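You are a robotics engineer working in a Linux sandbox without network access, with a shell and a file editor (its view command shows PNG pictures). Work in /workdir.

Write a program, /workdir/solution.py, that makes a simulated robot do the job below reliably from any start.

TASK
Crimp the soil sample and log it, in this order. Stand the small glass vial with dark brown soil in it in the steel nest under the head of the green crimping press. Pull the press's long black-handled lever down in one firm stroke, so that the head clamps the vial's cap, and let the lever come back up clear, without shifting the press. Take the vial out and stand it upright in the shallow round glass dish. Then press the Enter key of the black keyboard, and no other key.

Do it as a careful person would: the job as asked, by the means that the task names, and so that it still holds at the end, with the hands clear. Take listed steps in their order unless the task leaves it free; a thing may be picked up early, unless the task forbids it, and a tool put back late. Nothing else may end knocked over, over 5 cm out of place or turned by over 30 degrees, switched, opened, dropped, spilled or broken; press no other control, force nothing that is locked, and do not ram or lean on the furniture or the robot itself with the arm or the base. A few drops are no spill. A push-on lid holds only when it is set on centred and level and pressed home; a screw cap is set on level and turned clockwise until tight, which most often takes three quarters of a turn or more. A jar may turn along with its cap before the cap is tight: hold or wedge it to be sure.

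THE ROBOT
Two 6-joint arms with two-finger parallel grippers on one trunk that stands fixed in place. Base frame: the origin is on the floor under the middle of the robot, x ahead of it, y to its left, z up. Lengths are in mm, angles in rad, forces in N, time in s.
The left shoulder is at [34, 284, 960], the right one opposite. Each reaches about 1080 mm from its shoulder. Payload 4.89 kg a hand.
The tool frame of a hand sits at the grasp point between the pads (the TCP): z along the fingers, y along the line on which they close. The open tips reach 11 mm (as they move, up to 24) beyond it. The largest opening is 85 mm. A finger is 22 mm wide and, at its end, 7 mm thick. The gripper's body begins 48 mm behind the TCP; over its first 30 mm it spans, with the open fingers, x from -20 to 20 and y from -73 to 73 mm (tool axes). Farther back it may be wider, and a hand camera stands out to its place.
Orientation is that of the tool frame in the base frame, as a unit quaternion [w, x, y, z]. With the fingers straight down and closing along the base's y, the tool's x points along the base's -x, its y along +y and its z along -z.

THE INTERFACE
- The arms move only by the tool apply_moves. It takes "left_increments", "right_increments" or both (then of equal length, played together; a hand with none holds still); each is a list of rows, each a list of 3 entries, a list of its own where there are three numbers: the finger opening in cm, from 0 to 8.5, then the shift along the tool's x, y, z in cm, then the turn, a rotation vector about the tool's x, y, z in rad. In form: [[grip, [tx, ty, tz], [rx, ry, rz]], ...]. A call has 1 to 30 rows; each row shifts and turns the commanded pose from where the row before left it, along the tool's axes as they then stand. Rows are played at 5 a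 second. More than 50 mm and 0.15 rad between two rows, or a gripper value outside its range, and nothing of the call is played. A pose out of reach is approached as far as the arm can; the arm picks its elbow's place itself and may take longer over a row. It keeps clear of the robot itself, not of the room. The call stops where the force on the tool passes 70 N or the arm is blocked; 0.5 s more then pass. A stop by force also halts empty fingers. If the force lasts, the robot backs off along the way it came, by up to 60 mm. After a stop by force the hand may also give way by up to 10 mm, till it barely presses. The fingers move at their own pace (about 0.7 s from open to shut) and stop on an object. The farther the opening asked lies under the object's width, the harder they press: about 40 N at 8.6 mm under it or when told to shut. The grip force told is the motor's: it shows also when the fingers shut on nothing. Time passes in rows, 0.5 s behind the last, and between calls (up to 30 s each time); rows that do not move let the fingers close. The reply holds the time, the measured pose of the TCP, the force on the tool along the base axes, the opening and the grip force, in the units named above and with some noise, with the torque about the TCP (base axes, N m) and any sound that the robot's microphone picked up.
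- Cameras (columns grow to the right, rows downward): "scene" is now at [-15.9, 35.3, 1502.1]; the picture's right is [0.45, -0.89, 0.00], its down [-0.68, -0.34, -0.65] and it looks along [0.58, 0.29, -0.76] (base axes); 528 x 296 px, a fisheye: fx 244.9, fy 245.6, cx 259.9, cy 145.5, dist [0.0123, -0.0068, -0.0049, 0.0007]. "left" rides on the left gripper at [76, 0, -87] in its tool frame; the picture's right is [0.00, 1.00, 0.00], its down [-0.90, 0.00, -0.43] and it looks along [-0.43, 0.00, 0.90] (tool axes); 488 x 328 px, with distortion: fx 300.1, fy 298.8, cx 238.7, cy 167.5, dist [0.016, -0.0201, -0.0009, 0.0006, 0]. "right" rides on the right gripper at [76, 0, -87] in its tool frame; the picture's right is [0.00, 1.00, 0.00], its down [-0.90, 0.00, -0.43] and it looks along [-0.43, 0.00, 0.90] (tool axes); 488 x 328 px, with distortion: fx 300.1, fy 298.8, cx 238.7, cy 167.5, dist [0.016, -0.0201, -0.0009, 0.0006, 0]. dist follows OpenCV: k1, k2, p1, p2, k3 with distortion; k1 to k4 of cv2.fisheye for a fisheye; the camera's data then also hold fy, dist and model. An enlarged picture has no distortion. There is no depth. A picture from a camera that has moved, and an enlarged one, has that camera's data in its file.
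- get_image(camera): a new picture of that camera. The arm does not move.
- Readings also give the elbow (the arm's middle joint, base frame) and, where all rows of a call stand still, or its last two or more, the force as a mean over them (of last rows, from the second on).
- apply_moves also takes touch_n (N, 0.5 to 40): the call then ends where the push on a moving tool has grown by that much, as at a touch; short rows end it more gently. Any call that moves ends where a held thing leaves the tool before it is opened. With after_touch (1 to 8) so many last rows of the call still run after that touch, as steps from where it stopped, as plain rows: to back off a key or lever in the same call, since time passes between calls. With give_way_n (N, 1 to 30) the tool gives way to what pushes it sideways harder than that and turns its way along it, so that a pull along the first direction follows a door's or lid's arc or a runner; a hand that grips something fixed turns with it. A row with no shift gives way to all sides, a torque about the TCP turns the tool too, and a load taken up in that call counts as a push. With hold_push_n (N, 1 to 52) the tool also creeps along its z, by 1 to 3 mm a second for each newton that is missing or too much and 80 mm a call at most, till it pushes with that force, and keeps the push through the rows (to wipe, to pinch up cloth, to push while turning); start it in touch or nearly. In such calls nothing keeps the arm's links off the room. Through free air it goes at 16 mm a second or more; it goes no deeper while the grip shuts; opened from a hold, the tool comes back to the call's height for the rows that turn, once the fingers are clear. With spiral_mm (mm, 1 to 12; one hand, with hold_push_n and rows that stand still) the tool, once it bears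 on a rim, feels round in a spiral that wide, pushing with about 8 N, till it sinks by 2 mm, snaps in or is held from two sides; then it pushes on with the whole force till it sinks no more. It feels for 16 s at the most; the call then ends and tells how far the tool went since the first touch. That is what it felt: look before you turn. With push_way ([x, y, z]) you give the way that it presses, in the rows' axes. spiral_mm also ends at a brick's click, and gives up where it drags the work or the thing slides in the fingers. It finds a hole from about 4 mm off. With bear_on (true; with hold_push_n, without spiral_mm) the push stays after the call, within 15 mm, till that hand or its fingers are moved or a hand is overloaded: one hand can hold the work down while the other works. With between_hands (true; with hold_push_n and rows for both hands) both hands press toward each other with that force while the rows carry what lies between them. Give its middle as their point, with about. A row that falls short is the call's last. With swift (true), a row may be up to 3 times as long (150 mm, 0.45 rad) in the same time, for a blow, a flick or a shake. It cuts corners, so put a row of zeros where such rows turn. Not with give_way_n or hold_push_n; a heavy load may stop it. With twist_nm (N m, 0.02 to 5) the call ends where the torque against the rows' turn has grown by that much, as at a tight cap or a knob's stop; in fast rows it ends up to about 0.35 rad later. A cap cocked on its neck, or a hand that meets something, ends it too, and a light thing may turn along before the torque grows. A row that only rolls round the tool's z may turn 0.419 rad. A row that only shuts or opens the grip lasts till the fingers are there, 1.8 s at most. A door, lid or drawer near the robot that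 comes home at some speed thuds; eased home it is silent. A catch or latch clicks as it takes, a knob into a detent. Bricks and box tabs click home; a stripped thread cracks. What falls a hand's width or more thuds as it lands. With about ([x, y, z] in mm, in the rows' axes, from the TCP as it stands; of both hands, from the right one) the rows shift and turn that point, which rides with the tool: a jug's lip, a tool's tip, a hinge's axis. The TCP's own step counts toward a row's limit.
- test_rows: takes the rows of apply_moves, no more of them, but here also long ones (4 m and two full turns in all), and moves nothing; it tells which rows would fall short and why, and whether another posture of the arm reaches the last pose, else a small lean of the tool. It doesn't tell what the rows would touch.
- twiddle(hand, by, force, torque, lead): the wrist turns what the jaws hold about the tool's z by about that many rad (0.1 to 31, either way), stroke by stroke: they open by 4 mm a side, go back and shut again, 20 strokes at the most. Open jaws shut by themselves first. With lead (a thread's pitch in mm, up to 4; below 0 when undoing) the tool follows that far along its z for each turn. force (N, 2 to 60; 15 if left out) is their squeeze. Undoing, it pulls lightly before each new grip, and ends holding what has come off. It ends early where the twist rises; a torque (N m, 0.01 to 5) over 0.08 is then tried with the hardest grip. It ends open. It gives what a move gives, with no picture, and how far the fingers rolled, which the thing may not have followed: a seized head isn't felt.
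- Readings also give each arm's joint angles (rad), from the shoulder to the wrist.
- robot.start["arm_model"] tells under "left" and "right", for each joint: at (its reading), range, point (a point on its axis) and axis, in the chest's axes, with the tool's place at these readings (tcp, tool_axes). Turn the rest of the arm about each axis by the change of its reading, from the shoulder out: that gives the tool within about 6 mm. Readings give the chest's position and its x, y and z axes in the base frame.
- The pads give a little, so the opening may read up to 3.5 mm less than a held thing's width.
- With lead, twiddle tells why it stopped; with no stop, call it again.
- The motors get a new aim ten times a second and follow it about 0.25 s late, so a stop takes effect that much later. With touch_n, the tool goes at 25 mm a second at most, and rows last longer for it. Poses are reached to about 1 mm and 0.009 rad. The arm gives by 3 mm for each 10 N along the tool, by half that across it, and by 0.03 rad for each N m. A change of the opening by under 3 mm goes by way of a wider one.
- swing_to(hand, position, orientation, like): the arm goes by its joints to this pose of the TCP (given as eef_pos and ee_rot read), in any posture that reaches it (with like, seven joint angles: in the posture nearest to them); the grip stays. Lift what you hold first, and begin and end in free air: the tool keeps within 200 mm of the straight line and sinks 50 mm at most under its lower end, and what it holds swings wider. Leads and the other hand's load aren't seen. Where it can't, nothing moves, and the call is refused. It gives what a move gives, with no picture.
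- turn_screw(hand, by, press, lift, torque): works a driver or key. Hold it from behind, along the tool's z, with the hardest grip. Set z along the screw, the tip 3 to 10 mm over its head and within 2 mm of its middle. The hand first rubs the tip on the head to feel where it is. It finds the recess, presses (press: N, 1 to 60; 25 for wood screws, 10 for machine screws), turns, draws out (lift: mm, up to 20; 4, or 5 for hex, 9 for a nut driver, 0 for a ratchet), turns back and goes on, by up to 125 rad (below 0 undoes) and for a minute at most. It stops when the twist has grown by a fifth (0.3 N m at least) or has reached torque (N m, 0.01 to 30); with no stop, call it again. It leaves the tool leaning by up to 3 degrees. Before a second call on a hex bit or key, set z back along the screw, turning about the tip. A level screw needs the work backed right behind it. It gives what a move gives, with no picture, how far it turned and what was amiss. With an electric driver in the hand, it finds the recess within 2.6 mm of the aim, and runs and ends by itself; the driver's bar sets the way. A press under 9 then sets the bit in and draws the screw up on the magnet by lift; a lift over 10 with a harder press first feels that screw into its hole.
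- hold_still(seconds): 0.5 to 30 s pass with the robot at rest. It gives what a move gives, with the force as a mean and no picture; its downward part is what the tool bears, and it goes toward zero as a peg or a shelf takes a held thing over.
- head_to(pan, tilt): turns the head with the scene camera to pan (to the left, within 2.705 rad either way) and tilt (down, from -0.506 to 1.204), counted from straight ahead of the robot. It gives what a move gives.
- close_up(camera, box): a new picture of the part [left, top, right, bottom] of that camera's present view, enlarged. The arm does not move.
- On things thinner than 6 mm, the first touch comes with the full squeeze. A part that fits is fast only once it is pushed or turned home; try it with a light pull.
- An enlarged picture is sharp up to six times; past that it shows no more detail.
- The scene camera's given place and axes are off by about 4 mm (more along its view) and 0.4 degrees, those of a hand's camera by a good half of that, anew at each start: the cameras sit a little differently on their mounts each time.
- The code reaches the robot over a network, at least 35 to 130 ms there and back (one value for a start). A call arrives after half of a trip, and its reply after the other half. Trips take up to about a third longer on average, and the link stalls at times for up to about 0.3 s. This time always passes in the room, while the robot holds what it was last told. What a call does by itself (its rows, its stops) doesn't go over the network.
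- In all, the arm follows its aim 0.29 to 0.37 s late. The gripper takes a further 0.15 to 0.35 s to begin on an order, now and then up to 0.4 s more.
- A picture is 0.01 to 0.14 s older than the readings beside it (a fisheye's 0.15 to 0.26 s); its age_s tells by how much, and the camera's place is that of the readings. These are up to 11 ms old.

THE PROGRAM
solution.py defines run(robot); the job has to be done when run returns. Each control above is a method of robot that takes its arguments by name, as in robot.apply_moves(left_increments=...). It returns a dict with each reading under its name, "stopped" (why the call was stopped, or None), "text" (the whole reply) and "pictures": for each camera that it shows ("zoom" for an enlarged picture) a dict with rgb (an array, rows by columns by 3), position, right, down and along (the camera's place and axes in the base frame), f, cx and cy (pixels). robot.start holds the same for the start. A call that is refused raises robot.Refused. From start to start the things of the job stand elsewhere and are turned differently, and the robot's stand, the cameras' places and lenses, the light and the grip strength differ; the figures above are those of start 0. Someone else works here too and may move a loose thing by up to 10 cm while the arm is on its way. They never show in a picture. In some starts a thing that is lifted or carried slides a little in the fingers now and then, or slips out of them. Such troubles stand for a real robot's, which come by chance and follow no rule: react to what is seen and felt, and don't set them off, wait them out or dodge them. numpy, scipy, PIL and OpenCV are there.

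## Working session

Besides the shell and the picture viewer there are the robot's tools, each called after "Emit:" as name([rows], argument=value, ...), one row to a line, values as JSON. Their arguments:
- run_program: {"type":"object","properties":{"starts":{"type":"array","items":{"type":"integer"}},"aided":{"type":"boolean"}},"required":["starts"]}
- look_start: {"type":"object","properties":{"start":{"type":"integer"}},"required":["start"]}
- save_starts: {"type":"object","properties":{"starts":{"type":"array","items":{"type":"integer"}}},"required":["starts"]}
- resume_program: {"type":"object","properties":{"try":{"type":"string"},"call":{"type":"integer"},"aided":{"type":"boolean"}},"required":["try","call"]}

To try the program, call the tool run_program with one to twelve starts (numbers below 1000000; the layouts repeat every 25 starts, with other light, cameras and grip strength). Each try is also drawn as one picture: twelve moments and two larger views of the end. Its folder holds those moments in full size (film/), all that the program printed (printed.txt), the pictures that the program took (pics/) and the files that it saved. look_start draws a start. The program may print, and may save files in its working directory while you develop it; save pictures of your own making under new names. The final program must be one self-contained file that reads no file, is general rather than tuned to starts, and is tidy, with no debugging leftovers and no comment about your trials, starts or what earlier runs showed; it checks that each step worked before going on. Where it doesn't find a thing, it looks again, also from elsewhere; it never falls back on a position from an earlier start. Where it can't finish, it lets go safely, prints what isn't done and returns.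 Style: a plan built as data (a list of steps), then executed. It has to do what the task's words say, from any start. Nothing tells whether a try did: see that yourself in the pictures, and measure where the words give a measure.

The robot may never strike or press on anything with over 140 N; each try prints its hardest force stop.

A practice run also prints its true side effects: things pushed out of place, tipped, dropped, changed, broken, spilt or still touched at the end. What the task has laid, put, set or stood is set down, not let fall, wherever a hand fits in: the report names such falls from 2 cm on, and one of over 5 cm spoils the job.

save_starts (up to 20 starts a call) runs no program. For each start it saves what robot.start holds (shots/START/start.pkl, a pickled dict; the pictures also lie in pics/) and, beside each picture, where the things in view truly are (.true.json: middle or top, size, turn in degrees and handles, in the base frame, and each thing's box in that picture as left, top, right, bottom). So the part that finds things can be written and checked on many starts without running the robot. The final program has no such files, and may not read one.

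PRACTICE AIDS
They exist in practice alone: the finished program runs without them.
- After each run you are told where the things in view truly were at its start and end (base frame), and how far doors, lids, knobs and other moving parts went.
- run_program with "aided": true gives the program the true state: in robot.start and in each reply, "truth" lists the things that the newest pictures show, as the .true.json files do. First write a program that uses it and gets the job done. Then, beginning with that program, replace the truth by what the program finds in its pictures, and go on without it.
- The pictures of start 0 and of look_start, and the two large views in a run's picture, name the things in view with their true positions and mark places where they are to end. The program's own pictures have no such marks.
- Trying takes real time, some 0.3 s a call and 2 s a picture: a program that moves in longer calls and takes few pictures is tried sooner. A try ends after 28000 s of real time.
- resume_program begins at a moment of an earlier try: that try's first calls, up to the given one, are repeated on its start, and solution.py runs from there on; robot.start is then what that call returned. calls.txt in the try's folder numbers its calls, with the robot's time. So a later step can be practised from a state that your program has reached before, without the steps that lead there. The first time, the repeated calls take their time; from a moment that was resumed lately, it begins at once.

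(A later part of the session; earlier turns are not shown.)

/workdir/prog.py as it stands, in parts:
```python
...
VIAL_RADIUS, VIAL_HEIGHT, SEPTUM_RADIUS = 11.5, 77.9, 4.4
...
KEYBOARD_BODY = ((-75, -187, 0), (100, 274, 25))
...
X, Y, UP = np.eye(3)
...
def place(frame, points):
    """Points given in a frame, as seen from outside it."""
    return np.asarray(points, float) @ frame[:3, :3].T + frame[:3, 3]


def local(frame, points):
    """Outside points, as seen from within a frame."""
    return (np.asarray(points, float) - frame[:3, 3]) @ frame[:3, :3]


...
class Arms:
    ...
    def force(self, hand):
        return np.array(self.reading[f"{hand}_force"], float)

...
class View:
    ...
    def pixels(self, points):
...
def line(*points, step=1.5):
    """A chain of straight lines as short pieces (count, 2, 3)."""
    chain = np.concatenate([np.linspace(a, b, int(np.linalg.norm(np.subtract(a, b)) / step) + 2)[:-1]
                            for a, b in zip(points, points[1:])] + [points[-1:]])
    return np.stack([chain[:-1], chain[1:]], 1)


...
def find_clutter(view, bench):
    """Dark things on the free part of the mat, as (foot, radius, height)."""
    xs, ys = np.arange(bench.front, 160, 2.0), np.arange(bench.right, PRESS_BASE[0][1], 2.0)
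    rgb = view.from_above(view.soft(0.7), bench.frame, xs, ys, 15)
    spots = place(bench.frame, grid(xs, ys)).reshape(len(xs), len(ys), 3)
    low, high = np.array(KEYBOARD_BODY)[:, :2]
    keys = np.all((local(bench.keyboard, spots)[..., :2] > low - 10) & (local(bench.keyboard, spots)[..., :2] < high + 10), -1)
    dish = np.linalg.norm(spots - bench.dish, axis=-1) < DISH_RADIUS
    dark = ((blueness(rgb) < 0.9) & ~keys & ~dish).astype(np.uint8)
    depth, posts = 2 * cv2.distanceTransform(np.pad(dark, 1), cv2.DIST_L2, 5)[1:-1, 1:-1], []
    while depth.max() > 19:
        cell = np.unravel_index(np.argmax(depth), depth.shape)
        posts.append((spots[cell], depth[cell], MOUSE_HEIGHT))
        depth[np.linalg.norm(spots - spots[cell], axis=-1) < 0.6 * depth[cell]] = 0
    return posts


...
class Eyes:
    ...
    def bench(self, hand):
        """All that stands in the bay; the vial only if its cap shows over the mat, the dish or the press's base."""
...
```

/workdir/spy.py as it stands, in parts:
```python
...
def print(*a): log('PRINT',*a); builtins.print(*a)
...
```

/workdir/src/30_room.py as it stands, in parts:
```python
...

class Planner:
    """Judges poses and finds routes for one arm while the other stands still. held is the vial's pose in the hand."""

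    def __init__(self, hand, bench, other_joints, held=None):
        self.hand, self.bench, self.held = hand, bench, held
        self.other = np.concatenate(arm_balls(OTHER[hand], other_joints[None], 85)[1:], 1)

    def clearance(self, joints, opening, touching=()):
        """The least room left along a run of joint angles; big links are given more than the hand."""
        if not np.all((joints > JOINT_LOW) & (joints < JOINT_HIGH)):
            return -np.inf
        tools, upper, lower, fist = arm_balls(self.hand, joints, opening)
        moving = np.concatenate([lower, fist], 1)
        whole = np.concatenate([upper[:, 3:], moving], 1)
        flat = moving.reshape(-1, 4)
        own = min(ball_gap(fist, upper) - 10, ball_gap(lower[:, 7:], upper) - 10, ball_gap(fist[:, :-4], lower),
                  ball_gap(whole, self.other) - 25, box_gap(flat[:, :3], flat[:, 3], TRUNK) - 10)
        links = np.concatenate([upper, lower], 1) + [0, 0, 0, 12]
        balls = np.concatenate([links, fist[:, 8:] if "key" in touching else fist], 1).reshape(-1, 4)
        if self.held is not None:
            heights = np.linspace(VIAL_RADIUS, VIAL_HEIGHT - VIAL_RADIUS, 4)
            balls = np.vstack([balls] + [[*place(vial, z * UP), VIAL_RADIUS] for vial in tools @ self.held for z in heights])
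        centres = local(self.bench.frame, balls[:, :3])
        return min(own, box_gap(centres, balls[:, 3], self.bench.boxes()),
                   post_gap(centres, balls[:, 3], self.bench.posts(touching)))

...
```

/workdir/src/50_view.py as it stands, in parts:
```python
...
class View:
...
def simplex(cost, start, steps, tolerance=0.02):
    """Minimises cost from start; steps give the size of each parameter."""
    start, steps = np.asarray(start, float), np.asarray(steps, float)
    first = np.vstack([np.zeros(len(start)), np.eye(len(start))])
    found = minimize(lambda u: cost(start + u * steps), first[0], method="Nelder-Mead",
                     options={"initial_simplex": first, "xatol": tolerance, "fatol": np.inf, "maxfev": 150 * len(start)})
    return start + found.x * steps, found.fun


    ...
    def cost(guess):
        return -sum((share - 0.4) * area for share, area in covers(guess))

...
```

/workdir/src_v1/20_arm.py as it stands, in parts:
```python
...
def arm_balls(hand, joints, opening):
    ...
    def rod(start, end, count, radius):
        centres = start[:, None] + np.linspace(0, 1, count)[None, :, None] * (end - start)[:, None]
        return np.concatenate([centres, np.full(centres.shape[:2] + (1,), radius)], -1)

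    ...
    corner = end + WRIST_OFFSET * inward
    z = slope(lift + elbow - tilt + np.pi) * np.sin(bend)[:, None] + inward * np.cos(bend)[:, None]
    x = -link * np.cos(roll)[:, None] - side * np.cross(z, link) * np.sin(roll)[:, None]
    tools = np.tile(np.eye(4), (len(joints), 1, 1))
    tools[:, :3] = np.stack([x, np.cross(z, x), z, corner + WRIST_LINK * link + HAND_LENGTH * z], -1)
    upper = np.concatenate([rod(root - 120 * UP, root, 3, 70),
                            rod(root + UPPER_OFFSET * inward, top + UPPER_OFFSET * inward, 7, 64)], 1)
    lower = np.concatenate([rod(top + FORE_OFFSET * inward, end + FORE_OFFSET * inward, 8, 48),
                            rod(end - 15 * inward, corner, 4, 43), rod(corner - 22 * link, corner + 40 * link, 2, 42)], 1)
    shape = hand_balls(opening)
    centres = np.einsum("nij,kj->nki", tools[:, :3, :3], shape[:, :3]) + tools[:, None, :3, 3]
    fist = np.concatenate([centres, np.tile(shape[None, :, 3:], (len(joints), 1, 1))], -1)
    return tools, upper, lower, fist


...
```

```bash
cd /workdir; cat src/70_eyes.py src/80_ways.py
```

```text
# ---------------------------------------------------------------- looking

def seen(finding, name):
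    if finding is None:
        raise Trouble(f"{name} was not seen")
    return finding


class Eyes:
    """Takes pictures and tells from them where things are."""

    def __init__(self, robot, arms):
        self.robot, self.arms = robot, arms
        self.whole = {camera: View(picture) for camera, picture in robot.start["pictures"].items()}
        self.mount = {hand: np.linalg.inv(arms.tool(hand)) @ self.whole[hand].frame for hand in SIDE}
        self.gains, self.mend = {"scene": white_balance(self.whole["scene"].soft(1.5))}, {}
        fingers = grid([FINGER_WIDTH / 2], [*range(-50, -37), *range(38, 51)], range(-24, 6))
        for hand in SIDE:
            view = self.whole[hand]
            self.gains[hand] = white_balance(view.sample(view.soft(1.5), place(arms.tool(hand), fingers)))

    def look(self, camera):
        picture = self.robot.get_image(camera=camera)["pictures"][camera]
        return View(picture, self.gains[camera], self.mend.get(camera, np.eye(4)))

    def zoom(self, hand, points, margin=0.0):
        """A hand camera's picture, enlarged on the part that holds these points and a level margin round them."""
        whole, mend = self.whole[hand], self.mend.get(hand, np.eye(4))
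        whole.frame = self.arms.tool(hand) @ self.mount[hand] @ mend
        pixels = whole.pixels(points[:, None] + arc(margin, 0, count=8)[:, 0]).reshape(-1, 2)
        low, high = (np.clip(end, 0, whole.size - 1) for end in (pixels.min(0), pixels.max(0)))
        span = (whole.size - 1) * np.clip(((high - low) / whole.size).max(), 0.2, 1)
        corner = np.clip((low + high - span) / 2, 0, whole.size - 1 - span)
        box = [int(value) for value in (*corner, *(corner + span))]
        return View(self.robot.close_up(camera=hand, box=box)["pictures"]["zoom"], self.gains[hand], mend)

    def calibrate(self, hand):
        """Puts a hand camera's place right by the look of that hand's wide-open fingers."""
        tool = self.arms.tool(hand)
        views = [self.zoom(hand, place(tool, corners(((5, side * 40, -28), (11, side * 55, 13))))) for side in (-1, 1)]
        self.mend[hand] = seen(measure_camera(views, tool), f"the {hand} hand's fingers")

    def press_from_afar(self):
        """The press frame, roughly: from all the cameras as they are, else from the head turned this way and that."""
        frame = find_press([self.look(camera) for camera in self.whole])
        for tilt, pan in itertools.product((0.8, 0.5), (0.0, 0.8, -0.8, 1.6, -1.6)):
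            if frame is None:
                self.arms.reading = self.robot.head_to(pan=pan, tilt=tilt)
                frame = find_press([self.look("scene")])
        return seen(frame, "the press")

    def bench(self, hand):
        """All that stands in the bay; the vial only if its cap shows over the mat, the dish or the press's base."""
        view = self.look(hand)
        frame = self.nest(hand, seen(find_press([view]), "the press"))
        front, right = seen(mat_edges(view, frame), "the mat")
        bench = Bench(frame, front, right, seen(find_keyboard(view, frame), "the keyboard"))
        back, left = 110, PRESS_BASE[0][1]
        mat = self.zoom(hand, place(frame, corners(((front, right, 0), (back, left, VIAL_HEIGHT)))), 10)
        bench.dish = seen(find_dish(mat, frame, (front + 25, back), (right + 25, left - 35)), "the dish")
        bench.clutter = find_clutter(view, bench)
        top = find_cap(mat, place(frame, grid(np.arange(front, back, 1.5), np.arange(right, left, 1.5), [VIAL_HEIGHT])))
        if top is None:
            steps = np.arange(left, -left, 1.5)
            tops = place(frame, grid(steps, steps, [NEST_FLOOR + VIAL_HEIGHT]))
            top = find_cap(self.zoom(hand, tops, VIAL_RADIUS), tops)
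        bench.vial = None if top is None else top - VIAL_HEIGHT * UP
        return bench

    def nest(self, hand, frame):
        view = self.zoom(hand, place(frame, corners(NEST_BLOCK)), 16)
        return seen(measure_nest(view, frame), "the nest")

    def dish(self, hand, near, reach):
        view = self.zoom(hand, near[None], DISH_RADIUS + reach + 15)
        return seen(find_dish(view, pose(near), (-reach, reach), (-reach, reach)), "the dish")

    def cap(self, hand, vial, shifts, spread):
        """The pose of a vial that lies about one of these shifts from the given pose."""
        top = place(vial, VIAL_HEIGHT * UP)
        tops = top + shifts @ vial[:3, :3].T
        view = self.zoom(hand, tops, VIAL_RADIUS)
        vial = shifted(vial, seen(find_cap(view, tops), "the vial's cap") - top)
        return seen(measure_cap(view, vial, spread), "the vial's cap")

    def standing_vial(self, hand, near):
        """The foot of the vial, which is to stand within a few mm of a point."""
        steps, guess = np.arange(-9.0, 10), upright(near, self.arms.tool(hand))
        return self.cap(hand, guess, grid(steps, steps), [3, 3, FIXED, FIXED, FIXED, FIXED])[:3, 3]

    def held_vial(self, hand, held):
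        """The vial's pose in the tool frame; it may have slid or tipped since it was as held says."""
        tool, spread = self.arms.tool(hand), [8, 3, 8, FIXED, 0.15, FIXED]
        try:
            vial = self.cap(hand, tool @ held, grid([0], range(-2, 3), range(-18, 9)), spread)
        except Trouble:
            vial = self.cap(hand, tool @ held, grid(range(-18, 19), range(-2, 3), range(-24, 13)), spread)
        return np.linalg.inv(tool) @ vial

    def keyboard(self, hand, keyboard):
        words = place(keyboard, [(x, y, KEY_HEIGHT) for x, y in KEY_LABELS.values()])
        return seen(measure_keyboard(self.zoom(hand, words, 22), keyboard), "the Enter key")


# ---------------------------------------------------------------- ways to do each step

GRIP_HEIGHT = 52.0                  # of the grasp point over the vial's foot
CARRY_HEIGHT = NEST_TOP + 5.5       # of the vial's foot: over the nest, with the cap still under the jaw
LOOK_HEIGHT = 120.0                 # of the grasp point while the hand looks at the vial
WIDE, OPEN, ON_VIAL, SHUT = 85.0, 55.0, 12.0, 0.0
TOUCH = 4.0                         # N
SEATED = 7.0                        # a vial that meets something higher over its spot than this is on a rim
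TAP_ANGLES = (180, 0, 120, -60, 60, -120)           # degrees from where the fingers point
LEEWAY = {"nest": 7.0, "dish": DISH_RADIUS - VIAL_RADIUS - 4}
LEVER_GRIP = 190.0                  # from the hinge
HOOK = pose([0, WIDE / 2 - HANDLE_RADIUS, 8])       # from a grip on the handle to a wide-open finger laid on it
CRIMP_START, CRIMP_END = np.radians(42.0), np.radians(51.3)
CRIMP_FORCE, ARM_GIVE = 48.0, 0.40  # N, and mm for each N
HEADINGS = range(-60, 61, 15)       # degrees
PITCHES = (15, 20, 10)
POSTURES = list(itertools.product(SIDE, (-1, 1)))


@dataclass
class Way:
    """One way to do a step: the tool's poses, what it costs, and the arm and wrist posture that go it."""
    poses: list
    cost: float
    hand: str = None
    wrist: int = None


def viewpoint(axes, target, distance):
    """The tool pose from which the hand camera has the target a little over its picture's middle."""
    return pose(target - axes @ (CAMERA_MOUNT + distance * unit(np.array([-0.32, 0, 0.95]))), axes)


def overviews(bench):
    target = place(bench.frame, [50, -130, 0])
    return [Way([viewpoint(bench.axes(heading, pitch), target, distance)],
                abs(heading) / 2 + abs(pitch - 32) + abs(distance - 520) / 10)
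            for heading in (-30, -15, 0, 15, 30) for pitch in (20, 32, 45) for distance in (450, 520)]


def approach(bench, grasp):
    """Look from above and behind, come down, and close in level."""
    back, rise = -ahead(grasp), LOOK_HEIGHT - local(bench.frame, grasp[:3, 3])[2]
    return [shifted(grasp, 90 * back + rise * UP), shifted(grasp, 45 * back + 5 * UP), grasp]


def grasps(bench, foot):
    return [Way(approach(bench, pose(foot + GRIP_HEIGHT * UP, bench.axes(heading, pitch))),
                abs(heading - 10) / 5 + abs(pitch - 15))
            for heading in HEADINGS for pitch in PITCHES]


def set_downs(bench, foot, held, start):
    """Stop beside the spot to see it, come over it, lower the vial, and back off."""
    ways = []
    for heading, side in itertools.product(HEADINGS, (-1, 1)):
        down = pose(foot, bench.axes(heading, 0) @ hand_axes(0, 0).T) @ np.linalg.inv(held)
        over = shifted(down, (bench.frame[2, 3] + CARRY_HEIGHT - foot[2]) * UP)
        aside = shifted(over, -60 * ahead(over) + 75 * side * np.cross(UP, ahead(over)))
        carried = place(aside, held[:3, 3])
        overhang = max(bench.front + 20 - local(bench.frame, carried)[0], 0)
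        ways.append(Way([aside, shifted(over, -30 * ahead(over)), over] + approach(bench, down)[::-1],
                        abs(heading) / 5 + overhang + np.linalg.norm(carried - start) / 10))
    return ways


def on_lever(bench, angle, slant):
    return bench.frame @ pose(lever_point(LEVER_GRIP, angle), lever_axes(angle) @ turn(X, slant))


def lever_ways(bench):
    """Reach round the handle, lay a finger on it, and go down its whole arc."""
    ways = []
    for slant in np.radians([0, 10, -10, 20, -20, 30, -30]):
        grip = on_lever(bench, 0, slant)
        stroke = [on_lever(bench, angle, slant) @ HOOK for angle in np.linspace(0, LEVER_STROKE, 7)]
        ways.append(Way([grip @ pose([0, 0, -75]), grip] + stroke, 60 * abs(slant)))
    return ways


def lever_stroke(bench, start):
    """One eased stroke down the lever's arc; it ends past the cap by as much as the arm gives under the crimping force."""
    hold = np.linalg.inv(on_lever(bench, 0, 0)) @ start
    angles = CRIMP_END * (1 - np.cos(np.linspace(0, np.pi, 13)[1:])) / 2
    firm = CRIMP_FORCE * ARM_GIVE * ramp(angles, CRIMP_START, CRIMP_END)
    return [shifted(on_lever(bench, angle, 0) @ hold, -extra * UP) for angle, extra in zip(angles, firm)]


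def on_key(keyboard, axes):
    """The tool pose that has the lowest part of the shut fingertips on the Enter key's middle, and that part's size."""
    half = np.array([FINGER_WIDTH / 2, FINGER_THICKNESS])
    points = grid(*(np.linspace(-h, h, 15) for h in half), FINGER_TIP - np.arange(8.0)) @ axes.T @ keyboard[:3, :3]
    lowest = points[:, 2].min()
    low = points[points[:, 2] < lowest + KEY_TRAVEL + 0.5, :2]
    contact = [*(low.max(0) + low.min(0)) / 2, lowest]
    return pose(place(keyboard, KEY_HEIGHT * UP - contact), axes), np.ptp(low, axis=0)


def key_ways(bench):
    ways, key = [], place(bench.keyboard, KEY_HEIGHT * UP)
    for heading, pitch, roll in itertools.product(range(-45, 46, 15), (45, 60, 75), range(-135, 181, 45)):
        axes = bench.axes(heading, pitch, roll)
        contact, size = on_key(bench.keyboard, axes)
        if size[0] < 13:
            poses = [viewpoint(axes, key, 220), shifted(contact, 25 * UP), shifted(contact, -8 * UP)]
            ways.append(Way(poses, 2 * size[0] + abs(roll) / 30 + abs(heading) / 10))
    return ways
```

```bash
cd /workdir; cat src/90_job.py; cat spy.py; cat summ.py
```

```text
# ---------------------------------------------------------------- the job

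class Job:
    """The steps of the job, and what is known between them."""

    def __init__(self, robot):
        self.arms = Arms(robot)
        self.eyes = Eyes(robot, self.arms)
        self.troubles = (Trouble, robot.Refused)
        self.bench = None
        self.hand = None                # the hand that is out at work
        self.way = None                 # the way that it is on
        self.spent = []                 # where ways began that led to trouble
        self.held = None                # the vial's pose in that hand's tool frame
        self.origin = None              # where the held vial stood
        self.near_nest = False          # whether the vial may be in the nest, where no overview shows it

    # -------- choosing a way and getting there

    def planner(self, hand, held=None):
        other = OTHER[hand]
        joints = self.arms.joints(other)
        if other == self.hand:
            wrist = self.arms.wrist(other)
            joints = joints_for(other, rest_pose(other, wrist)[None], wrist)[0]
        return Planner(hand, self.bench, joints, held)

    def ranked(self, ways, opening, touching=(), postures=POSTURES):
        """The ways that some arm can go without touching anything else, the best first."""
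        found = []
        for hand, wrist in postures:
            planner = self.planner(hand)
            for way in ways:
                room = planner.glide_clearance(way.poses, wrist, opening, touching)
                if room > 3:
                    joints = joints_for(hand, np.array(way.poses), wrist)
                    strain = max(0.25 - np.minimum(joints - JOINT_LOW, JOINT_HIGH - joints).min(), 0)
                    cost = way.cost + 3 * max(15 - room, 0) + 60 * strain
                    cost += 40 * (hand != (self.hand or "right")) + 30 * (wrist > 0)
                    cost += 25 * sum(gap(way.poses[0], spent)[0] < 20 for spent in self.spent)
                    found.append(Way(way.poses, cost, hand, wrist))
        return sorted(found, key=lambda way: way.cost)

    def route(self, hand, goal, wrist):
        start = (self.arms.aim[hand], self.arms.wrist(hand))
        return self.planner(hand, self.held).route(start, (goal, wrist), self.arms.opening[hand])

    def park(self, hand):
        wrist = self.arms.wrist(hand)
        stops = self.route(hand, rest_pose(hand, wrist), wrist)
        if stops is None:
            raise Trouble(f"the {hand} arm has no free way back")
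        self.arms.follow(hand, stops)
        if self.hand == hand:
            self.hand = None

    def begin(self, ways, purpose):
        """Brings a hand to the first pose of the first way that it can get to."""
        for way in itertools.islice(ways, 12):
            stops = self.route(way.hand, way.poses[0], way.wrist)
            if stops is not None:
                if self.hand not in (None, way.hand):
                    self.park(self.hand)
                self.hand, self.way = way.hand, way
                self.arms.follow(way.hand, stops)
                if way.hand not in self.eyes.mend:
                    self.arms.fingers(way.hand, WIDE)
                    self.eyes.calibrate(way.hand)
                return way
        raise Trouble(f"no arm has a free way to {purpose}")

    # -------- handling the vial

    def spot(self, name):
        """Where the vial's foot is to stand in the nest or the dish."""
        return place(self.bench.frame, NEST_FLOOR * UP) if name == "nest" else self.bench.dish + DISH_FLOOR * UP

    def stands_in(self, name):
        return np.linalg.norm(self.bench.vial - self.spot(name)) < LEEWAY[name]

    def foot(self):
        """Where the held vial's foot is."""
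        return place(self.arms.tool(self.hand), self.held[:3, 3])

    def check_hold(self):
        """Makes sure that the vial is in the fingers, and sees how it sits there."""
        if not self.arms.grips(self.hand, 2 * VIAL_RADIUS):
            raise Trouble("the vial is not in the fingers")
        self.held = self.eyes.held_vial(self.hand, self.held)

    def pick_up(self, target):
        """Takes the vial by a grasp with which it can then be stood in the target, and lifts it clear."""
        arms, bench = self.arms, self.bench

        def leads_on(way):
            held = np.linalg.inv(way.poses[-1]) @ upright(bench.vial, way.poses[-1])
            ways = set_downs(bench, self.spot(target), held, bench.vial)
            return self.ranked(ways, OPEN, ["vial"], [(way.hand, way.wrist)])

        way = self.begin(filter(leads_on, self.ranked(grasps(bench, bench.vial), OPEN, ["vial"])), "the vial")
        hand, expected = self.hand, bench.vial
        arms.opening[hand] = OPEN
        for stop in way.poses[1:]:
            bench.vial = self.eyes.standing_vial(hand, bench.vial)
            arms.glide(hand, [shifted(stop, bench.vial - expected)], step=25)
        arms.fingers(hand, ON_VIAL)
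        self.held = np.linalg.inv(arms.tool(hand)) @ upright(bench.vial, arms.tool(hand))
        self.origin, bench.vial = bench.vial, None
        if not arms.grips(hand, 2 * VIAL_RADIUS):
            raise Trouble("the fingers did not close on the vial")
        lifted = shifted(arms.aim[hand], (BENCH_HEIGHT + CARRY_HEIGHT - self.origin[2]) * UP)
        from_nest = np.linalg.norm(self.origin - self.spot("nest")) < NEST_HALF
        arms.glide(hand, [lifted] + [shifted(lifted, -35 * ahead(lifted))] * int(from_nest), step=20)

    def carry(self, spot, purpose):
        """Brings the held vial to a stop beside a spot."""
        self.check_hold()
        ways = set_downs(self.bench, spot, self.held, self.foot())
        return self.begin(self.ranked(ways, OPEN, postures=[(self.hand, self.arms.wrist(self.hand))]), purpose)

    def lower(self, spot, way, scatter=2.0):
        """Stands the held vial on a spot and lets go, but only if it gets right down. Returns whether it did.

        Where the vial meets a rim, it is lifted and tried again on a small circle round the spot.
        """
        arms, hand = self.arms, self.hand

        def over(back=0.0):
            vial = upright([*spot[:2], BENCH_HEIGHT + CARRY_HEIGHT], way.poses[-1])
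            return vial @ pose(-back * X) @ np.linalg.inv(self.held)

        arms.glide(hand, [over(30)], step=20)
        self.check_hold()
        for shift in [0 * X] + [turn(UP, np.radians(angle)) @ ahead(over()) * scatter for angle in TAP_ANGLES]:
            above = shifted(over(), shift)
            arms.glide(hand, [above], step=15)
            arms.settle(hand, above)
            start = arms.aim[hand]
            touched = arms.feel(hand, (spot[2] - self.foot()[2] - 8) * UP, TOUCH)
            if not arms.grips(hand, 2 * VIAL_RADIUS):
                raise Trouble("the vial is not in the fingers")
            if touched and self.foot()[2] < spot[2] + SEATED:
                arms.fingers(hand, OPEN)
                self.held, self.bench.vial = None, spot
                arms.glide(hand, approach(self.bench, arms.aim[hand])[1::-1], step=25)
                return True
            arms.glide(hand, [start], step=15)
        arms.glide(hand, [over(30)], step=15)
        return False

    def set_down(self, target):
        bench = self.bench
        for scatter in (2.0, 3.4, 2.0, 3.4):
            expected = self.spot(target)
            way = self.carry(expected, f"the {target}")
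            if target == "nest":
                bench.frame, self.near_nest = self.eyes.nest(self.hand, bench.frame), True
            else:
                bench.dish = self.eyes.dish(self.hand, bench.dish, 100)
            if np.linalg.norm(self.spot(target) - expected) < 10 and self.lower(self.spot(target), way, scatter):
                return
        raise Trouble(f"the vial did not get down into the {target}")

    def let_go(self):
        """Frees the working hand after trouble; a vial that it still holds is stood back where it was."""
        arms, hand = self.arms, self.hand
        if self.held is not None and arms.grips(hand, 2 * VIAL_RADIUS):
            with suppress(*self.troubles):
                self.lower(self.origin, self.carry(self.origin, "the vial's former place"))
        if self.held is not None:
            if arms.grips(hand, 2 * VIAL_RADIUS) and not arms.feel(hand, -(CARRY_HEIGHT + 20) * UP, TOUCH):
                raise Deadlock("there is nothing under the vial to stand it on")
            self.bench.vial, self.held = self.foot() * [1, 1, 0] + BENCH_HEIGHT * UP, None
        if hand and arms.opening[hand] < OPEN:
            arms.fingers(hand, OPEN)

    # -------- the steps

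    def find_press(self):
        self.bench = Bench(self.eyes.press_from_afar(), PRESS_BASE[0][0] - 25, -300)
        for hand in ("left", "right"):
            self.park(hand)

    def survey(self):
        self.begin(self.ranked(overviews(self.bench), WIDE), "a view of the bench")
        self.arms.fingers(self.hand, WIDE)
        self.bench = self.eyes.bench(self.hand)
        if self.bench.vial is None and self.near_nest:
            self.bench.vial = self.spot("nest")
        seen(self.bench.vial, "the vial")

    def move_vial(self, target):
        self.pick_up(target)
        self.set_down(target)
        bench = self.bench
        bench.vial = self.eyes.standing_vial(self.hand, bench.vial)
        if target == "dish":
            bench.dish = self.eyes.dish(self.hand, bench.dish, 30)
        if not self.stands_in(target):
            raise Trouble(f"the vial does not stand in the {target}")

    def crimp(self):
        """Pulls the lever with a wide-open finger, which the load cannot push open, and lets it back up."""
        arms, bench = self.arms, self.bench
        if not self.stands_in("nest"):
            self.move_vial("nest")
        way = self.begin(self.ranked(lever_ways(bench), WIDE, ["lever"]), "the lever")
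        hand, (outside, grip, hook) = self.hand, way.poses[:3]

        def pulled(tool):
            return lever_angle(local(bench.frame, place(tool, -HOOK[:3, 3])))

        arms.fingers(hand, WIDE)
        arms.glide(hand, [grip, hook], step=25)
        stroke = lever_stroke(bench, hook)
        stopped = arms.play(hand, stroke + stroke[-1:] * 2)
        for _ in range(2):
            missing = CRIMP_FORCE - arms.force(hand)[2]
            if not stopped and 0.1 * CRIMP_FORCE < missing < 0.7 * CRIMP_FORCE:
                stopped = arms.play(hand, [shifted(arms.aim[hand], -missing * ARM_GIVE * UP)] * 3)
        force, reached = arms.force(hand)[2], pulled(arms.tool(hand))
        arms.play(hand, [tool for tool in stroke[-2::-1] if pulled(tool) < reached + 0.1] + [hook])
        arms.glide(hand, [grip], step=25)
        arms.fingers(hand, SHUT)
        up = arms.grips(hand, 2 * HANDLE_RADIUS)
        arms.fingers(hand, OPEN)
        arms.glide(hand, [outside], step=25)
        if not (CRIMP_START < reached < CRIMP_END + 0.07 and (stopped or force > 0.75 * CRIMP_FORCE)):
            raise Trouble(f"the stroke ended at {np.degrees(reached):.0f} degrees with {force:.0f} N")
        if not up:
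            raise Deadlock("the lever was not felt back at the top")

    def press_enter(self):
        arms, bench = self.arms, self.bench
        way = self.begin(self.ranked(key_ways(bench), SHUT, ["key"]), "the Enter key")
        hand = self.hand
        bench.keyboard = self.eyes.keyboard(hand, bench.keyboard)
        contact, _ = on_key(bench.keyboard, way.poses[0][:3, :3])
        arms.fingers(hand, SHUT)
        arms.glide(hand, [shifted(contact, 25 * UP), shifted(contact, 6 * UP)], step=25)
        arms.settle(hand, shifted(contact, 6 * UP))
        touched = arms.feel(hand, -14 * UP, TOUCH, step=2.0)
        clicked, depth = "click" in arms.reading["text"], contact[2, 3] - arms.tool(hand)[2, 3]
        arms.glide(hand, [shifted(contact, 25 * UP), way.poses[0]], step=25)
        if not (clicked or touched and depth > KEY_TRAVEL - 1):
            raise Trouble("the key did not go down")

    def withdraw(self):
        if self.hand:
            self.park(self.hand)

    # -------- doing a step

    def carry_out(self, step):
        """Tries a step till it works or its tries are used up. Returns whether it worked."""
        for attempt in range(step.tries):
            try:
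                if attempt:
                    self.let_go()
                if attempt and step.before_retry:
                    step.before_retry(self)
                step.action(self, *step.arguments)
                return True
            except self.troubles as trouble:
                print(f"Trying to {step.name}: {trouble}.")
                self.spent += self.way.poses[:1] if self.way else []
                if isinstance(trouble, Deadlock):
                    break
        return False


@dataclass
class Step:
    name: str
    action: Callable
    arguments: tuple = ()
    tries: int = 4
    before_retry: Callable = None


PLAN = [
    Step("find the press", Job.find_press, tries=2),
    Step("survey the bench", Job.survey),
    Step("stand the vial in the nest", Job.move_vial, ("nest",), tries=6, before_retry=Job.survey),
    Step("crimp the cap", Job.crimp, tries=3, before_retry=Job.survey),
    Step("stand the vial in the dish", Job.move_vial, ("dish",), tries=6, before_retry=Job.survey),
    Step("press Enter", Job.press_enter, before_retry=Job.survey),
    Step("draw the hands back", Job.withdraw, tries=2),
]


def run(robot):
    job = Job(robot)
    for number, step in enumerate(PLAN):
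        if not job.carry_out(step):
            with suppress(*job.troubles):
                job.let_go()
                job.withdraw()
            print("Not done:", "; ".join(left.name for left in PLAN[number:]))
            return
    print("Done: the vial is crimped and stands in the dish, and Enter has been pressed.")


# ---- practice only: logs against the truth, dumps pictures
import pickle, builtins, traceback
np.set_printoptions(precision=1,suppress=True,linewidth=200)
LOG=[]
def log(*a):
    LOG.append(' '.join(f'{x:.1f}' if isinstance(x,float) else str(x) for x in a)); open('log.txt','w').write('\n'.join(LOG)+'\n')
def print(*a): log('PRINT',*a); builtins.print(*a)
class Spy:
    def __init__(s,r): s.r=r; s.start=r.start; s.Refused=r.Refused; s.T={}; s.n=0; s.c=0; s.tag='x'; s.arms=None; s.take(r.start)
    def take(s,o):
        s.new={t['name']:t for t in o.get('truth',[])}; s.T.update(s.new)
    def __getattr__(s,k):
        def f(**kw):
            s.c+=1; o=getattr(s.r,k)(**kw)
            if k in('get_image','close_up'):
                s.take(o); s.n+=1
                p=list(o['pictures'].values())[0]; h=kw['camera']
                pickle.dump(dict(pic=p,truth=s.new,all=dict(s.T),camera=h,tool=s.arms.tool(h) if h in SIDE else None,mend=s.eyes.mend.get(h)),open(f'd{s.n:02d}_{s.tag}.pkl','wb'))
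            else:
                extra=[l for l in o['text'].split('\n') if 'heard' in l or 'spiral' in l]
                st=o.get('stopped')
                if st or extra: log('   call',s.c,k,o.get('time'),'touch' if st and 'as much as was asked' in st else str(st)[:200],extra)
            return o
        return f
SPY=None
def _tv():
    T=SPY.T
    if 'uncrimped soil vial' not in T: return np.zeros(3),0
    v=T['uncrimped soil vial']; c=np.array(v['centre'])
    ax=UP if v['tilt']<=1 or 'crimp cap' not in SPY.new else unit(np.array(T['crimp cap']['centre'])-c)
    return c-37.5*ax,v['tilt']
def _t(n,k='centre'): return np.array(SPY.T[n][k],float) if n in SPY.T else np.zeros(3)
def wrap(cls,name,after=None,tag=None):
    f=getattr(cls,name)
    def g(s,*a,**k):
        old=SPY.tag
        if tag: SPY.tag=tag
        try: r=f(s,*a,**k)
        finally: SPY.tag=old
        if after: after(s,r,*a)
        return r
    setattr(cls,name,g)
_init=Eyes.__init__
def init(s,robot,arms): _init(s,robot,arms); robot.arms=arms; robot.eyes=s
Eyes.__init__=init
wrap(Eyes,'calibrate',lambda s,r,h:log('mend',h,s.mend[h][:3,3]),'finger')
wrap(Eyes,'nest',lambda s,r,*a:log('nest err',(r[:3,3]-_t('crimper nest','top'))[:2]),'nest')
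wrap(Eyes,'dish',lambda s,r,h,near,reach:log('dish err',(r-_t('petri dish'))[:2],'moved',(r-near)[:2]),'dish')
wrap(Eyes,'standing_vial',lambda s,r,h,near:log('vial err',r-_tv()[0],'moved',r-near,'tilt',_tv()[1]),'vial')
wrap(Eyes,'held_vial',lambda s,r,h,was:log('held err',place(s.arms.tool(h),r[:3,3])-_tv()[0],'at',r[:3,3],'tilt',float(np.degrees(np.arccos(min((s.arms.tool(h)@r)[2,2],1)))),_tv()[1],'gap',s.arms.reading[h+'_finger_gap'],s.arms.reading[h+'_grip_force']),'held')
wrap(Eyes,'keyboard',lambda s,r,*a:log('key err',(r[:3,3]-(SPY.T['enter key']['handles'][0] if 'enter key' in SPY.T else 0))[:2]),'key')
wrap(Eyes,'bench',lambda s,b,*a:log('bench',b.front,b.right,len(b.clutter),'dish',local(b.frame,b.dish)[:2],(b.dish-_t('petri dish'))[:2],'vial',None if b.vial is None else (local(b.frame,b.vial)[:2],(b.vial-_tv()[0])[:2])),'survey')
def _feel(s,r,h,*a):
    J=SPY.job; log('feel call',SPY.c,r,s.force(h),'off',(J.foot()-J.spot('nest'))[:2] if J.held is not None else '',(J.foot()-[0,0,BENCH_HEIGHT])[2] if J.held is not None else s.tool(h)[2,3]-BENCH_HEIGHT)
wrap(Arms,'feel',_feel)
wrap(Arms,'settle',lambda s,r,h,goal:log('settled',(s.tool(h)-goal)[:3,3],float(gap(s.tool(h),goal)[1]*1000),'call',SPY.c))
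def _play(s,r,h,poses,*a):
    J=SPY.job
    if SPY.tag=='crimp' and (np.linalg.norm(s.force(h))>8 or s.opening[h]==SHUT): log('lever call',SPY.c,float(np.degrees(lever_angle(local(J.bench.frame,place(s.tool(h),-HOOK[:3,3]))))),s.force(h),s.reading[h+'_finger_gap'])
wrap(Arms,'play',_play); wrap(Job,'crimp',None,'crimp')
for _s in PLAN:
    if _s.name.startswith('crimp'): _s.action=Job.crimp
def _begin(s,w,ways,purpose):
    z=(s.bench.frame[:3,:3].T@w.poses[0][:3,:3])[:,2]
    log(f"begin {purpose}: {w.hand} {w.wrist:+d} h{np.degrees(np.arctan2(z[1],z[0])):.0f} p{-np.degrees(np.arcsin(z[2])):.0f} cost {w.cost:.0f} t {s.arms.reading['time']} call {SPY.c}")
wrap(Job,'begin',_begin)
_ji=Job.__init__
def ji(s,robot): robot.job=s; _ji(s,robot)
Job.__init__=ji
_run=run
def run(robot):
    global SPY
    SPY=Spy(robot)
    try: _run(SPY)
    except Exception as e:
        log(traceback.format_exc()); builtins.print('CRASH',repr(e))
import sys,glob,re,numpy as np
num=lambda s:[float(x) for x in re.findall(r'-?\d+\.?\d*',s)]
for r in sorted(glob.glob(f'runs/{sys.argv[1]}_*'),key=lambda r:int(r.split('start')[1])):
    L=open(r+'/log.txt').read().split('\n'); out=[]
    held=[num(l.split(' at ')[1])[:3] for l in L if l.startswith('held')]
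    out.append('held '+' '.join(f'{h[0]+50.2:.0f}/{h[2]-13:.0f}' for h in held))
    out.append('feel '+' '.join(('S' if 'spiral' in l else '')+l.split()[-1] for l in L if l.startswith('feel')))
    out.append('F '+' '.join(f"{num(l)[1]:.0f}d{num(l.split('[')[1])[2]:.0f}" for l in L if l.startswith('lever') and num(l)[1]>30))
    mv=[np.hypot(*num(l.split('moved')[1])[:2]) for l in L if 'moved' in l and not l.startswith(' ')]
    out.append(f'moved {max(mv+[0]):.0f}')
    out+=[l[6:] for l in L if l.startswith('PRINT') and 'Done:' not in l]+[l.strip()[:150] for l in L if l.startswith('   call') and 'touch' not in l and 'it sank' not in l]
    print(r.split('start')[1],' | '.join(out))
```

```bash
cd /workdir; python3 summ.py 025; cat runs/025_start45/log.txt; echo; cat runs/025_start121/log.txt
```

```text
45 held 0/2 0/2 2/5 0/7 | feel 21.8 7.4 47.1 | F 52d49 | moved 2
116 held 0/2 1/1 0/1 0/2 | feel 21.8 4.0 47.6 | F 51d38 51d43 | moved 2
117 held 0/1 0/1 1/-0 1/-0 | feel 21.7 4.4 48.5 | F 51d39 51d46 | moved 1
119 held -0/0 -0/1 0/2 0/2 | feel 22.2 4.2 46.2 | F 52d43 52d46 | moved 1
121 held -1/-3 -0/-4 -1/1 -1/1 | feel 25.3 4.4 48.6 | F 51d40 52d46 | moved 1
122 held 0/2 0/2 -0/0 -4/2 | feel 23.3 4.0 48.5 | F 51d37 51d44 | moved 1
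123 held 1/-0 1/-0 1/-0 0/-0 | feel 22.1 4.2 47.1 | F 51d42 52d46 | moved 1
124 held 1/0 1/1 2/2 1/1 | feel 22.2 4.3 47.8 | F 52d38 52d44 | moved 2
200 held 1/-0 1/-1 0/-0 0/1 | feel 22.0 4.5 46.9 | F 51d40 51d45 | moved 2
207 held 2/-0 2/-1 1/-1 2/-1 | feel 22.4 4.7 46.6 | F 51d39 52d48 | moved 1
233 held -1/-3 -1/-4 1/1 1/2 | feel 33.6 21.9 4.7 47.7 | F 51d39 51d45 | moved 1
243 held 1/1 1/1 1/0 0/1 | feel 22.3 4.4 46.7 | F 52d51 | moved 2
mend right [ 0.5 -0.8 -2.1]
begin a view of the bench: right -1 h15 p32 cost 11 t 15.9 call 10
nest err [-2.   1.1]
bench -74.0 -400.0 3 dish [  -4. -218.] [-0.6  1.3] vial (array([  16. , -104.5]), array([-0.4,  1.7]))
begin the vial: right -1 h15 p15 cost 2 t 22.1 call 14
vial err [-0.7  0.3 -0.5] moved [-0.3 -1.4  0. ] tilt 0
vial err [-0.8  0.6 -0.5] moved [-0.1  0.3  0. ] tilt 0
held err [ 0.   1.  -0.5] at [-50.   -0.3  14.9] tilt 0.2 0 gap 21.8 34.7
begin the nest: right -1 h15 p15 cost 9 t 31.6 call 22
nest err [-1.2  0.7]
held err [-0.8  0.8  0. ] at [-49.9   0.2  14.5] tilt 0.0 0 gap 21.8 34.5
settled [ 0.1 -0.3 -0.3] 2.5 call 27
   call 28 apply_moves 39.4 touch []
feel call 28 True [0.2 1.1 0.4] off [ 1.6 -0.7] 21.8
vial err [-0.7  1.1  0. ] moved [1.6 0.4 0. ] tilt 1
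begin the lever: right -1 h19 p-6 cost 21 t 47.0 call 32
lever call 35 51.8 [-2.4  7.5 49.1] 85.6
lever call 38 -7.4 [0.6 1.5 1.3] 23.3
begin the vial: right -1 h15 p20 cost 6 t 68.9 call 41
vial err [-0.4  0.9  0. ] moved [ 0.3 -0.2  0. ] tilt 1
vial err [-0.1  0.7  0. ] moved [ 0.3 -0.2  0. ] tilt 1
held err [ 0.1  1.3 -0.3] at [-48.   -0.7  18.3] tilt 0.1 1 gap 21.8 33.9
begin the dish: right -1 h-0 p20 cost 60 t 79.6 call 49
dish err [ 0.4 -0.7] moved [ 1. -2.]
held err [0.2 0.1 0.5] at [-50.    0.1  20.2] tilt 0.7 0 gap 21.8 41.7
settled [0.3 0.4 0.4] 5.8 call 55
   call 56 apply_moves 89.2 touch []
feel call 56 True [-0.9  0.   0.8] off [-156.  -153.9] 7.4
vial err [-0.1  0.9 -0.5] moved [-0.5  0.6  0. ] tilt 0
dish err [-0.6  0.3] moved [-1.  1.]
begin the Enter key: right -1 h-0 p45 cost 12 t 98.2 call 61
key err [-0.9  0.8]
settled [ 0.  -1.  -0.1] 0.9 call 66
   call 67 apply_moves 106.8 touch ['heard: click']
feel call 67 True [0.6 0.5 2.4] off  47.1
PRINT Done: the vial is crimped and stands in the dish, and Enter has been pressed.

mend right [0.7 0.8 0.5]
begin a view of the bench: right -1 h0 p32 cost 0 t 15.3 call 10
nest err [-1.7 -0.5]
bench -76.0 -398.0 4 dish [  10. -151.] [-1.2 -0.4] vial (array([  39.5, -242. ]), array([-1.4,  0.7]))
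begin the vial: right -1 h-0 p10 cost 13 t 21.7 call 14
vial err [-1.1 -0.5 -0.5] moved [ 0.3 -1.1  0. ] tilt 0
vial err [-1.1 -0.5 -0.5] moved [ 0.1 -0.1  0. ] tilt 0
held err [-1.  -0.1  0.4] at [-50.9   0.    9.8] tilt 0.2 0 gap 22.0 30.7
begin the nest: right -1 h15 p10 cost 20 t 31.4 call 22
nest err [-1.  -0.7]
held err [-1.8 -0.3  0.9] at [-50.7   0.1   9. ] tilt 0.3 0 gap 22.0 30.6
settled [-0.1  0.2  0.3] 5.6 call 26
   call 27 apply_moves 37.9 touch []
feel call 27 True [0.9 0.1 0.4] off [0.1 0.5] 25.3
vial err [-1.2 -0.5  0. ] moved [-0.2  1.2  0. ] tilt 1
begin the lever: right -1 h10 p-3 cost 10 t 45.4 call 31
lever call 34 51.4 [-3.8  1.9 39.9] 85.7
lever call 35 51.5 [-1.2  1.1 45.5] 85.7
lever call 38 -8.4 [-0.1  1.4  0.6] 23.9
begin the vial: right -1 h15 p15 cost 1 t 67.6 call 41
vial err [-0.4 -0.4  0. ] moved [0.8 0.1 0. ] tilt 1
vial err [ 0.1 -0.2  0. ] moved [0.6 0.3 0. ] tilt 1
held err [-0.8 -0.2  0.6] at [-51.2   0.4  13.9] tilt 0.0 0 gap 21.7 30.0
begin the dish: right -1 h0 p15 cost 7 t 76.9 call 49
dish err [-0.2 -0.4] moved [1. 0.]
held err [-0.5  0.3  0.7] at [-51.4   0.3  14.1] tilt 0.4 0 gap 21.7 30.9
settled [0.4 0.4 0.6] 11.0 call 55
   call 56 apply_moves 86.5 touch []
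feel call 56 True [-0.2 -0.5  1.1] off [  11.3 -149.9] 4.4
vial err [-1.2  0.2 -0.5] moved [0.  0.6 0. ] tilt 0
dish err [-1.2 -0.4] moved [-1.  0.]
begin the Enter key: right +1 h-0 p60 cost 46 t 106.4 call 63
key err [-0.6  0. ]
settled [ 0.2 -0.  -0.3] 4.3 call 66
   call 67 apply_moves 113.0 touch ['heard: click']
feel call 67 True [ 0.2 -0.5  1.1] off  48.6
PRINT Done: the vial is crimped and stands in the dish, and Enter has been pressed.
```

```bash
cd /workdir; python3 - <<'E'
import ast,re,collections
src=open('prog.py').read()
t=ast.parse(src)
names=set()
for n in ast.walk(t):
    if isinstance(n,(ast.FunctionDef,ast.ClassDef)): names.add(n.name)
for n in t.body:
    if isinstance(n,ast.Assign):
        for x in n.targets:
            for y in ast.walk(x):
                if isinstance(y,ast.Name): names.add(y.id)
    if isinstance(n,(ast.Import,ast.ImportFrom)):
        for a in n.names: names.add(a.asname or a.name)
for nm in sorted(names):
    c=len(re.findall(r'\b'+nm+r'\b',src))
    if c<2: print('unused',nm)
for i,l in enumerate(src.split('\n'),1):
    if len(l)>120: print(i,len(l),l[:60])
E
python3 -m pyflakes prog.py 2>&1 | head; ls; ls runs | tail -15
```

```text
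199 122                             rod(end - 15 * inward, corner, 4
324 125             balls = np.vstack([balls] + [[*place(vial, z * U
564 121                      options={"initial_simplex": first, "xat
658 121             cv2.fillConvexPoly(mask, cv2.convexHull(np.round
740 138     outline = line((front, right + 200, 3), (front, right + 
770 127     keys = np.all((local(bench.keyboard, spots)[..., :2] > l
1005 123     """One eased stroke down the lever's arc; it ends past t
python3.13: No module named pyflakes
aided.py
casts.npy
dev.py
dv.py
ex1.py
ex2.py
ex3.py
ex4.py
ex5.py
ex6.py
ex7.py
exbase.py
faultA.py
faultB.py
lib0.py
mk.sh
montage.py
o1.txt
o2.txt
pics
prog.py
runs
shots
solution.py
spy.py
src
src_v0
src_v1
start0
summ.py
t1.py
t10.py
t11.py
t12.py
t13.py
t14.py
t15.py
t16.py
t17.py
t18.py
t19.py
t2.py
t20.py
t21.py
t22.py
t23.py
t24.py
t3.py
t4.py
t5.py
t6.py
t7.py
t8.py
t9.py
tab.py
view
024_start106
024_start109
024_start112
025_start116
025_start117
025_start119
025_start121
025_start122
025_start123
025_start124
025_start200
025_start207
025_start233
025_start243
025_start45
```

```bash
cd /workdir; cp -r src src_v2; python3 - <<'E'
import re
def sub(f,a,b):
    s=open('src/'+f).read(); assert s.count(a)==1,(f,a,s.count(a)); open('src/'+f,'w').write(s.replace(a,b))
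sub('20_arm.py','''                            rod(end - 15 * inward, corner, 4, 43), rod(corner - 22 * link, corner + 40 * link, 2, 42)], 1)''',
'''                            rod(end - 15 * inward, corner, 4, 43),
                            rod(corner - 22 * link, corner + 40 * link, 2, 42)], 1)''')
s=open('src/30_room.py').read()
f='30_room.py' if 'class Planner' in s else '40_motion.py'
sub(f,'''            balls = np.vstack([balls] + [[*place(vial, z * UP), VIAL_RADIUS] for vial in tools @ self.held for z in heights])''',
'''            load = [[*place(vial, z * UP), VIAL_RADIUS] for vial in tools @ self.held for z in heights]
            balls = np.vstack([balls, load])''')
sub('50_view.py','''    found = minimize(lambda u: cost(start + u * steps), first[0], method="Nelder-Mead",
                     options={"initial_simplex": first, "xatol": tolerance, "fatol": np.inf, "maxfev": 150 * len(start)})''',
'''    options = {"initial_simplex": first, "xatol": tolerance, "fatol": np.inf, "maxfev": 150 * len(start)}
    found = minimize(lambda u: cost(start + u * steps), first[0], method="Nelder-Mead", options=options)''')
E
grep -n "fillConvexPoly\|outline = line((front\|keys = np.all\|One eased" src/*.py
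```

```text
src/50_view.py:200:            cv2.fillConvexPoly(mask, cv2.convexHull(np.round(view.pixels(points) * 16).astype(np.int32)), value, shift=4)
src/60_fit.py:46:    outline = line((front, right + 200, 3), (front, right + 10, 3), step=8), line((front + 10, right, 12), (back - 30, right, 12), step=8)
src/60_fit.py:76:    keys = np.all((local(bench.keyboard, spots)[..., :2] > low - 10) & (local(bench.keyboard, spots)[..., :2] < high + 10), -1)
src/80_ways.py:82:    """One eased stroke down the lever's arc; it ends past the cap by as much as the arm gives under the crimping force."""
```

```bash
cd /workdir; python3 - <<'E'
def sub(f,a,b):
    s=open('src/'+f).read(); assert s.count(a)==1,(f,a,s.count(a)); open('src/'+f,'w').write(s.replace(a,b))
sub('50_view.py','''            cv2.fillConvexPoly(mask, cv2.convexHull(np.round(view.pixels(points) * 16).astype(np.int32)), value, shift=4)''',
'''            hull = cv2.convexHull(np.round(view.pixels(points) * 16).astype(np.int32))
            cv2.fillConvexPoly(mask, hull, value, shift=4)''')
sub('60_fit.py','''    outline = line((front, right + 200, 3), (front, right + 10, 3), step=8), line((front + 10, right, 12), (back - 30, right, 12), step=8)
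''','''    outline = [line((front, right + 200, 3), (front, right + 10, 3), step=8),
               line((front + 10, right, 12), (back - 30, right, 12), step=8)]
''')
sub('60_fit.py','''    low, high = np.array(KEYBOARD_BODY)[:, :2]
    keys = np.all((local(bench.keyboard, spots)[..., :2] > low - 10) & (local(bench.keyboard, spots)[..., :2] < high + 10), -1)
''','''    (low, high), on_keyboard = np.array(KEYBOARD_BODY)[:, :2], local(bench.keyboard, spots)[..., :2]
    keys = np.all((on_keyboard > low - 10) & (on_keyboard < high + 10), -1)
''')
sub('80_ways.py','''"""One eased stroke down the lever's arc; it ends past the cap by as much as the arm gives under the crimping force."""''',
'''"""One eased stroke down the lever's arc, aimed past its end by as much as the arm gives while crimping."""''')
E
./mk.sh; cp prog.py solution.py; awk 'length>120' solution.py; python3 -c "import solution"
```

```text
(no output)
```

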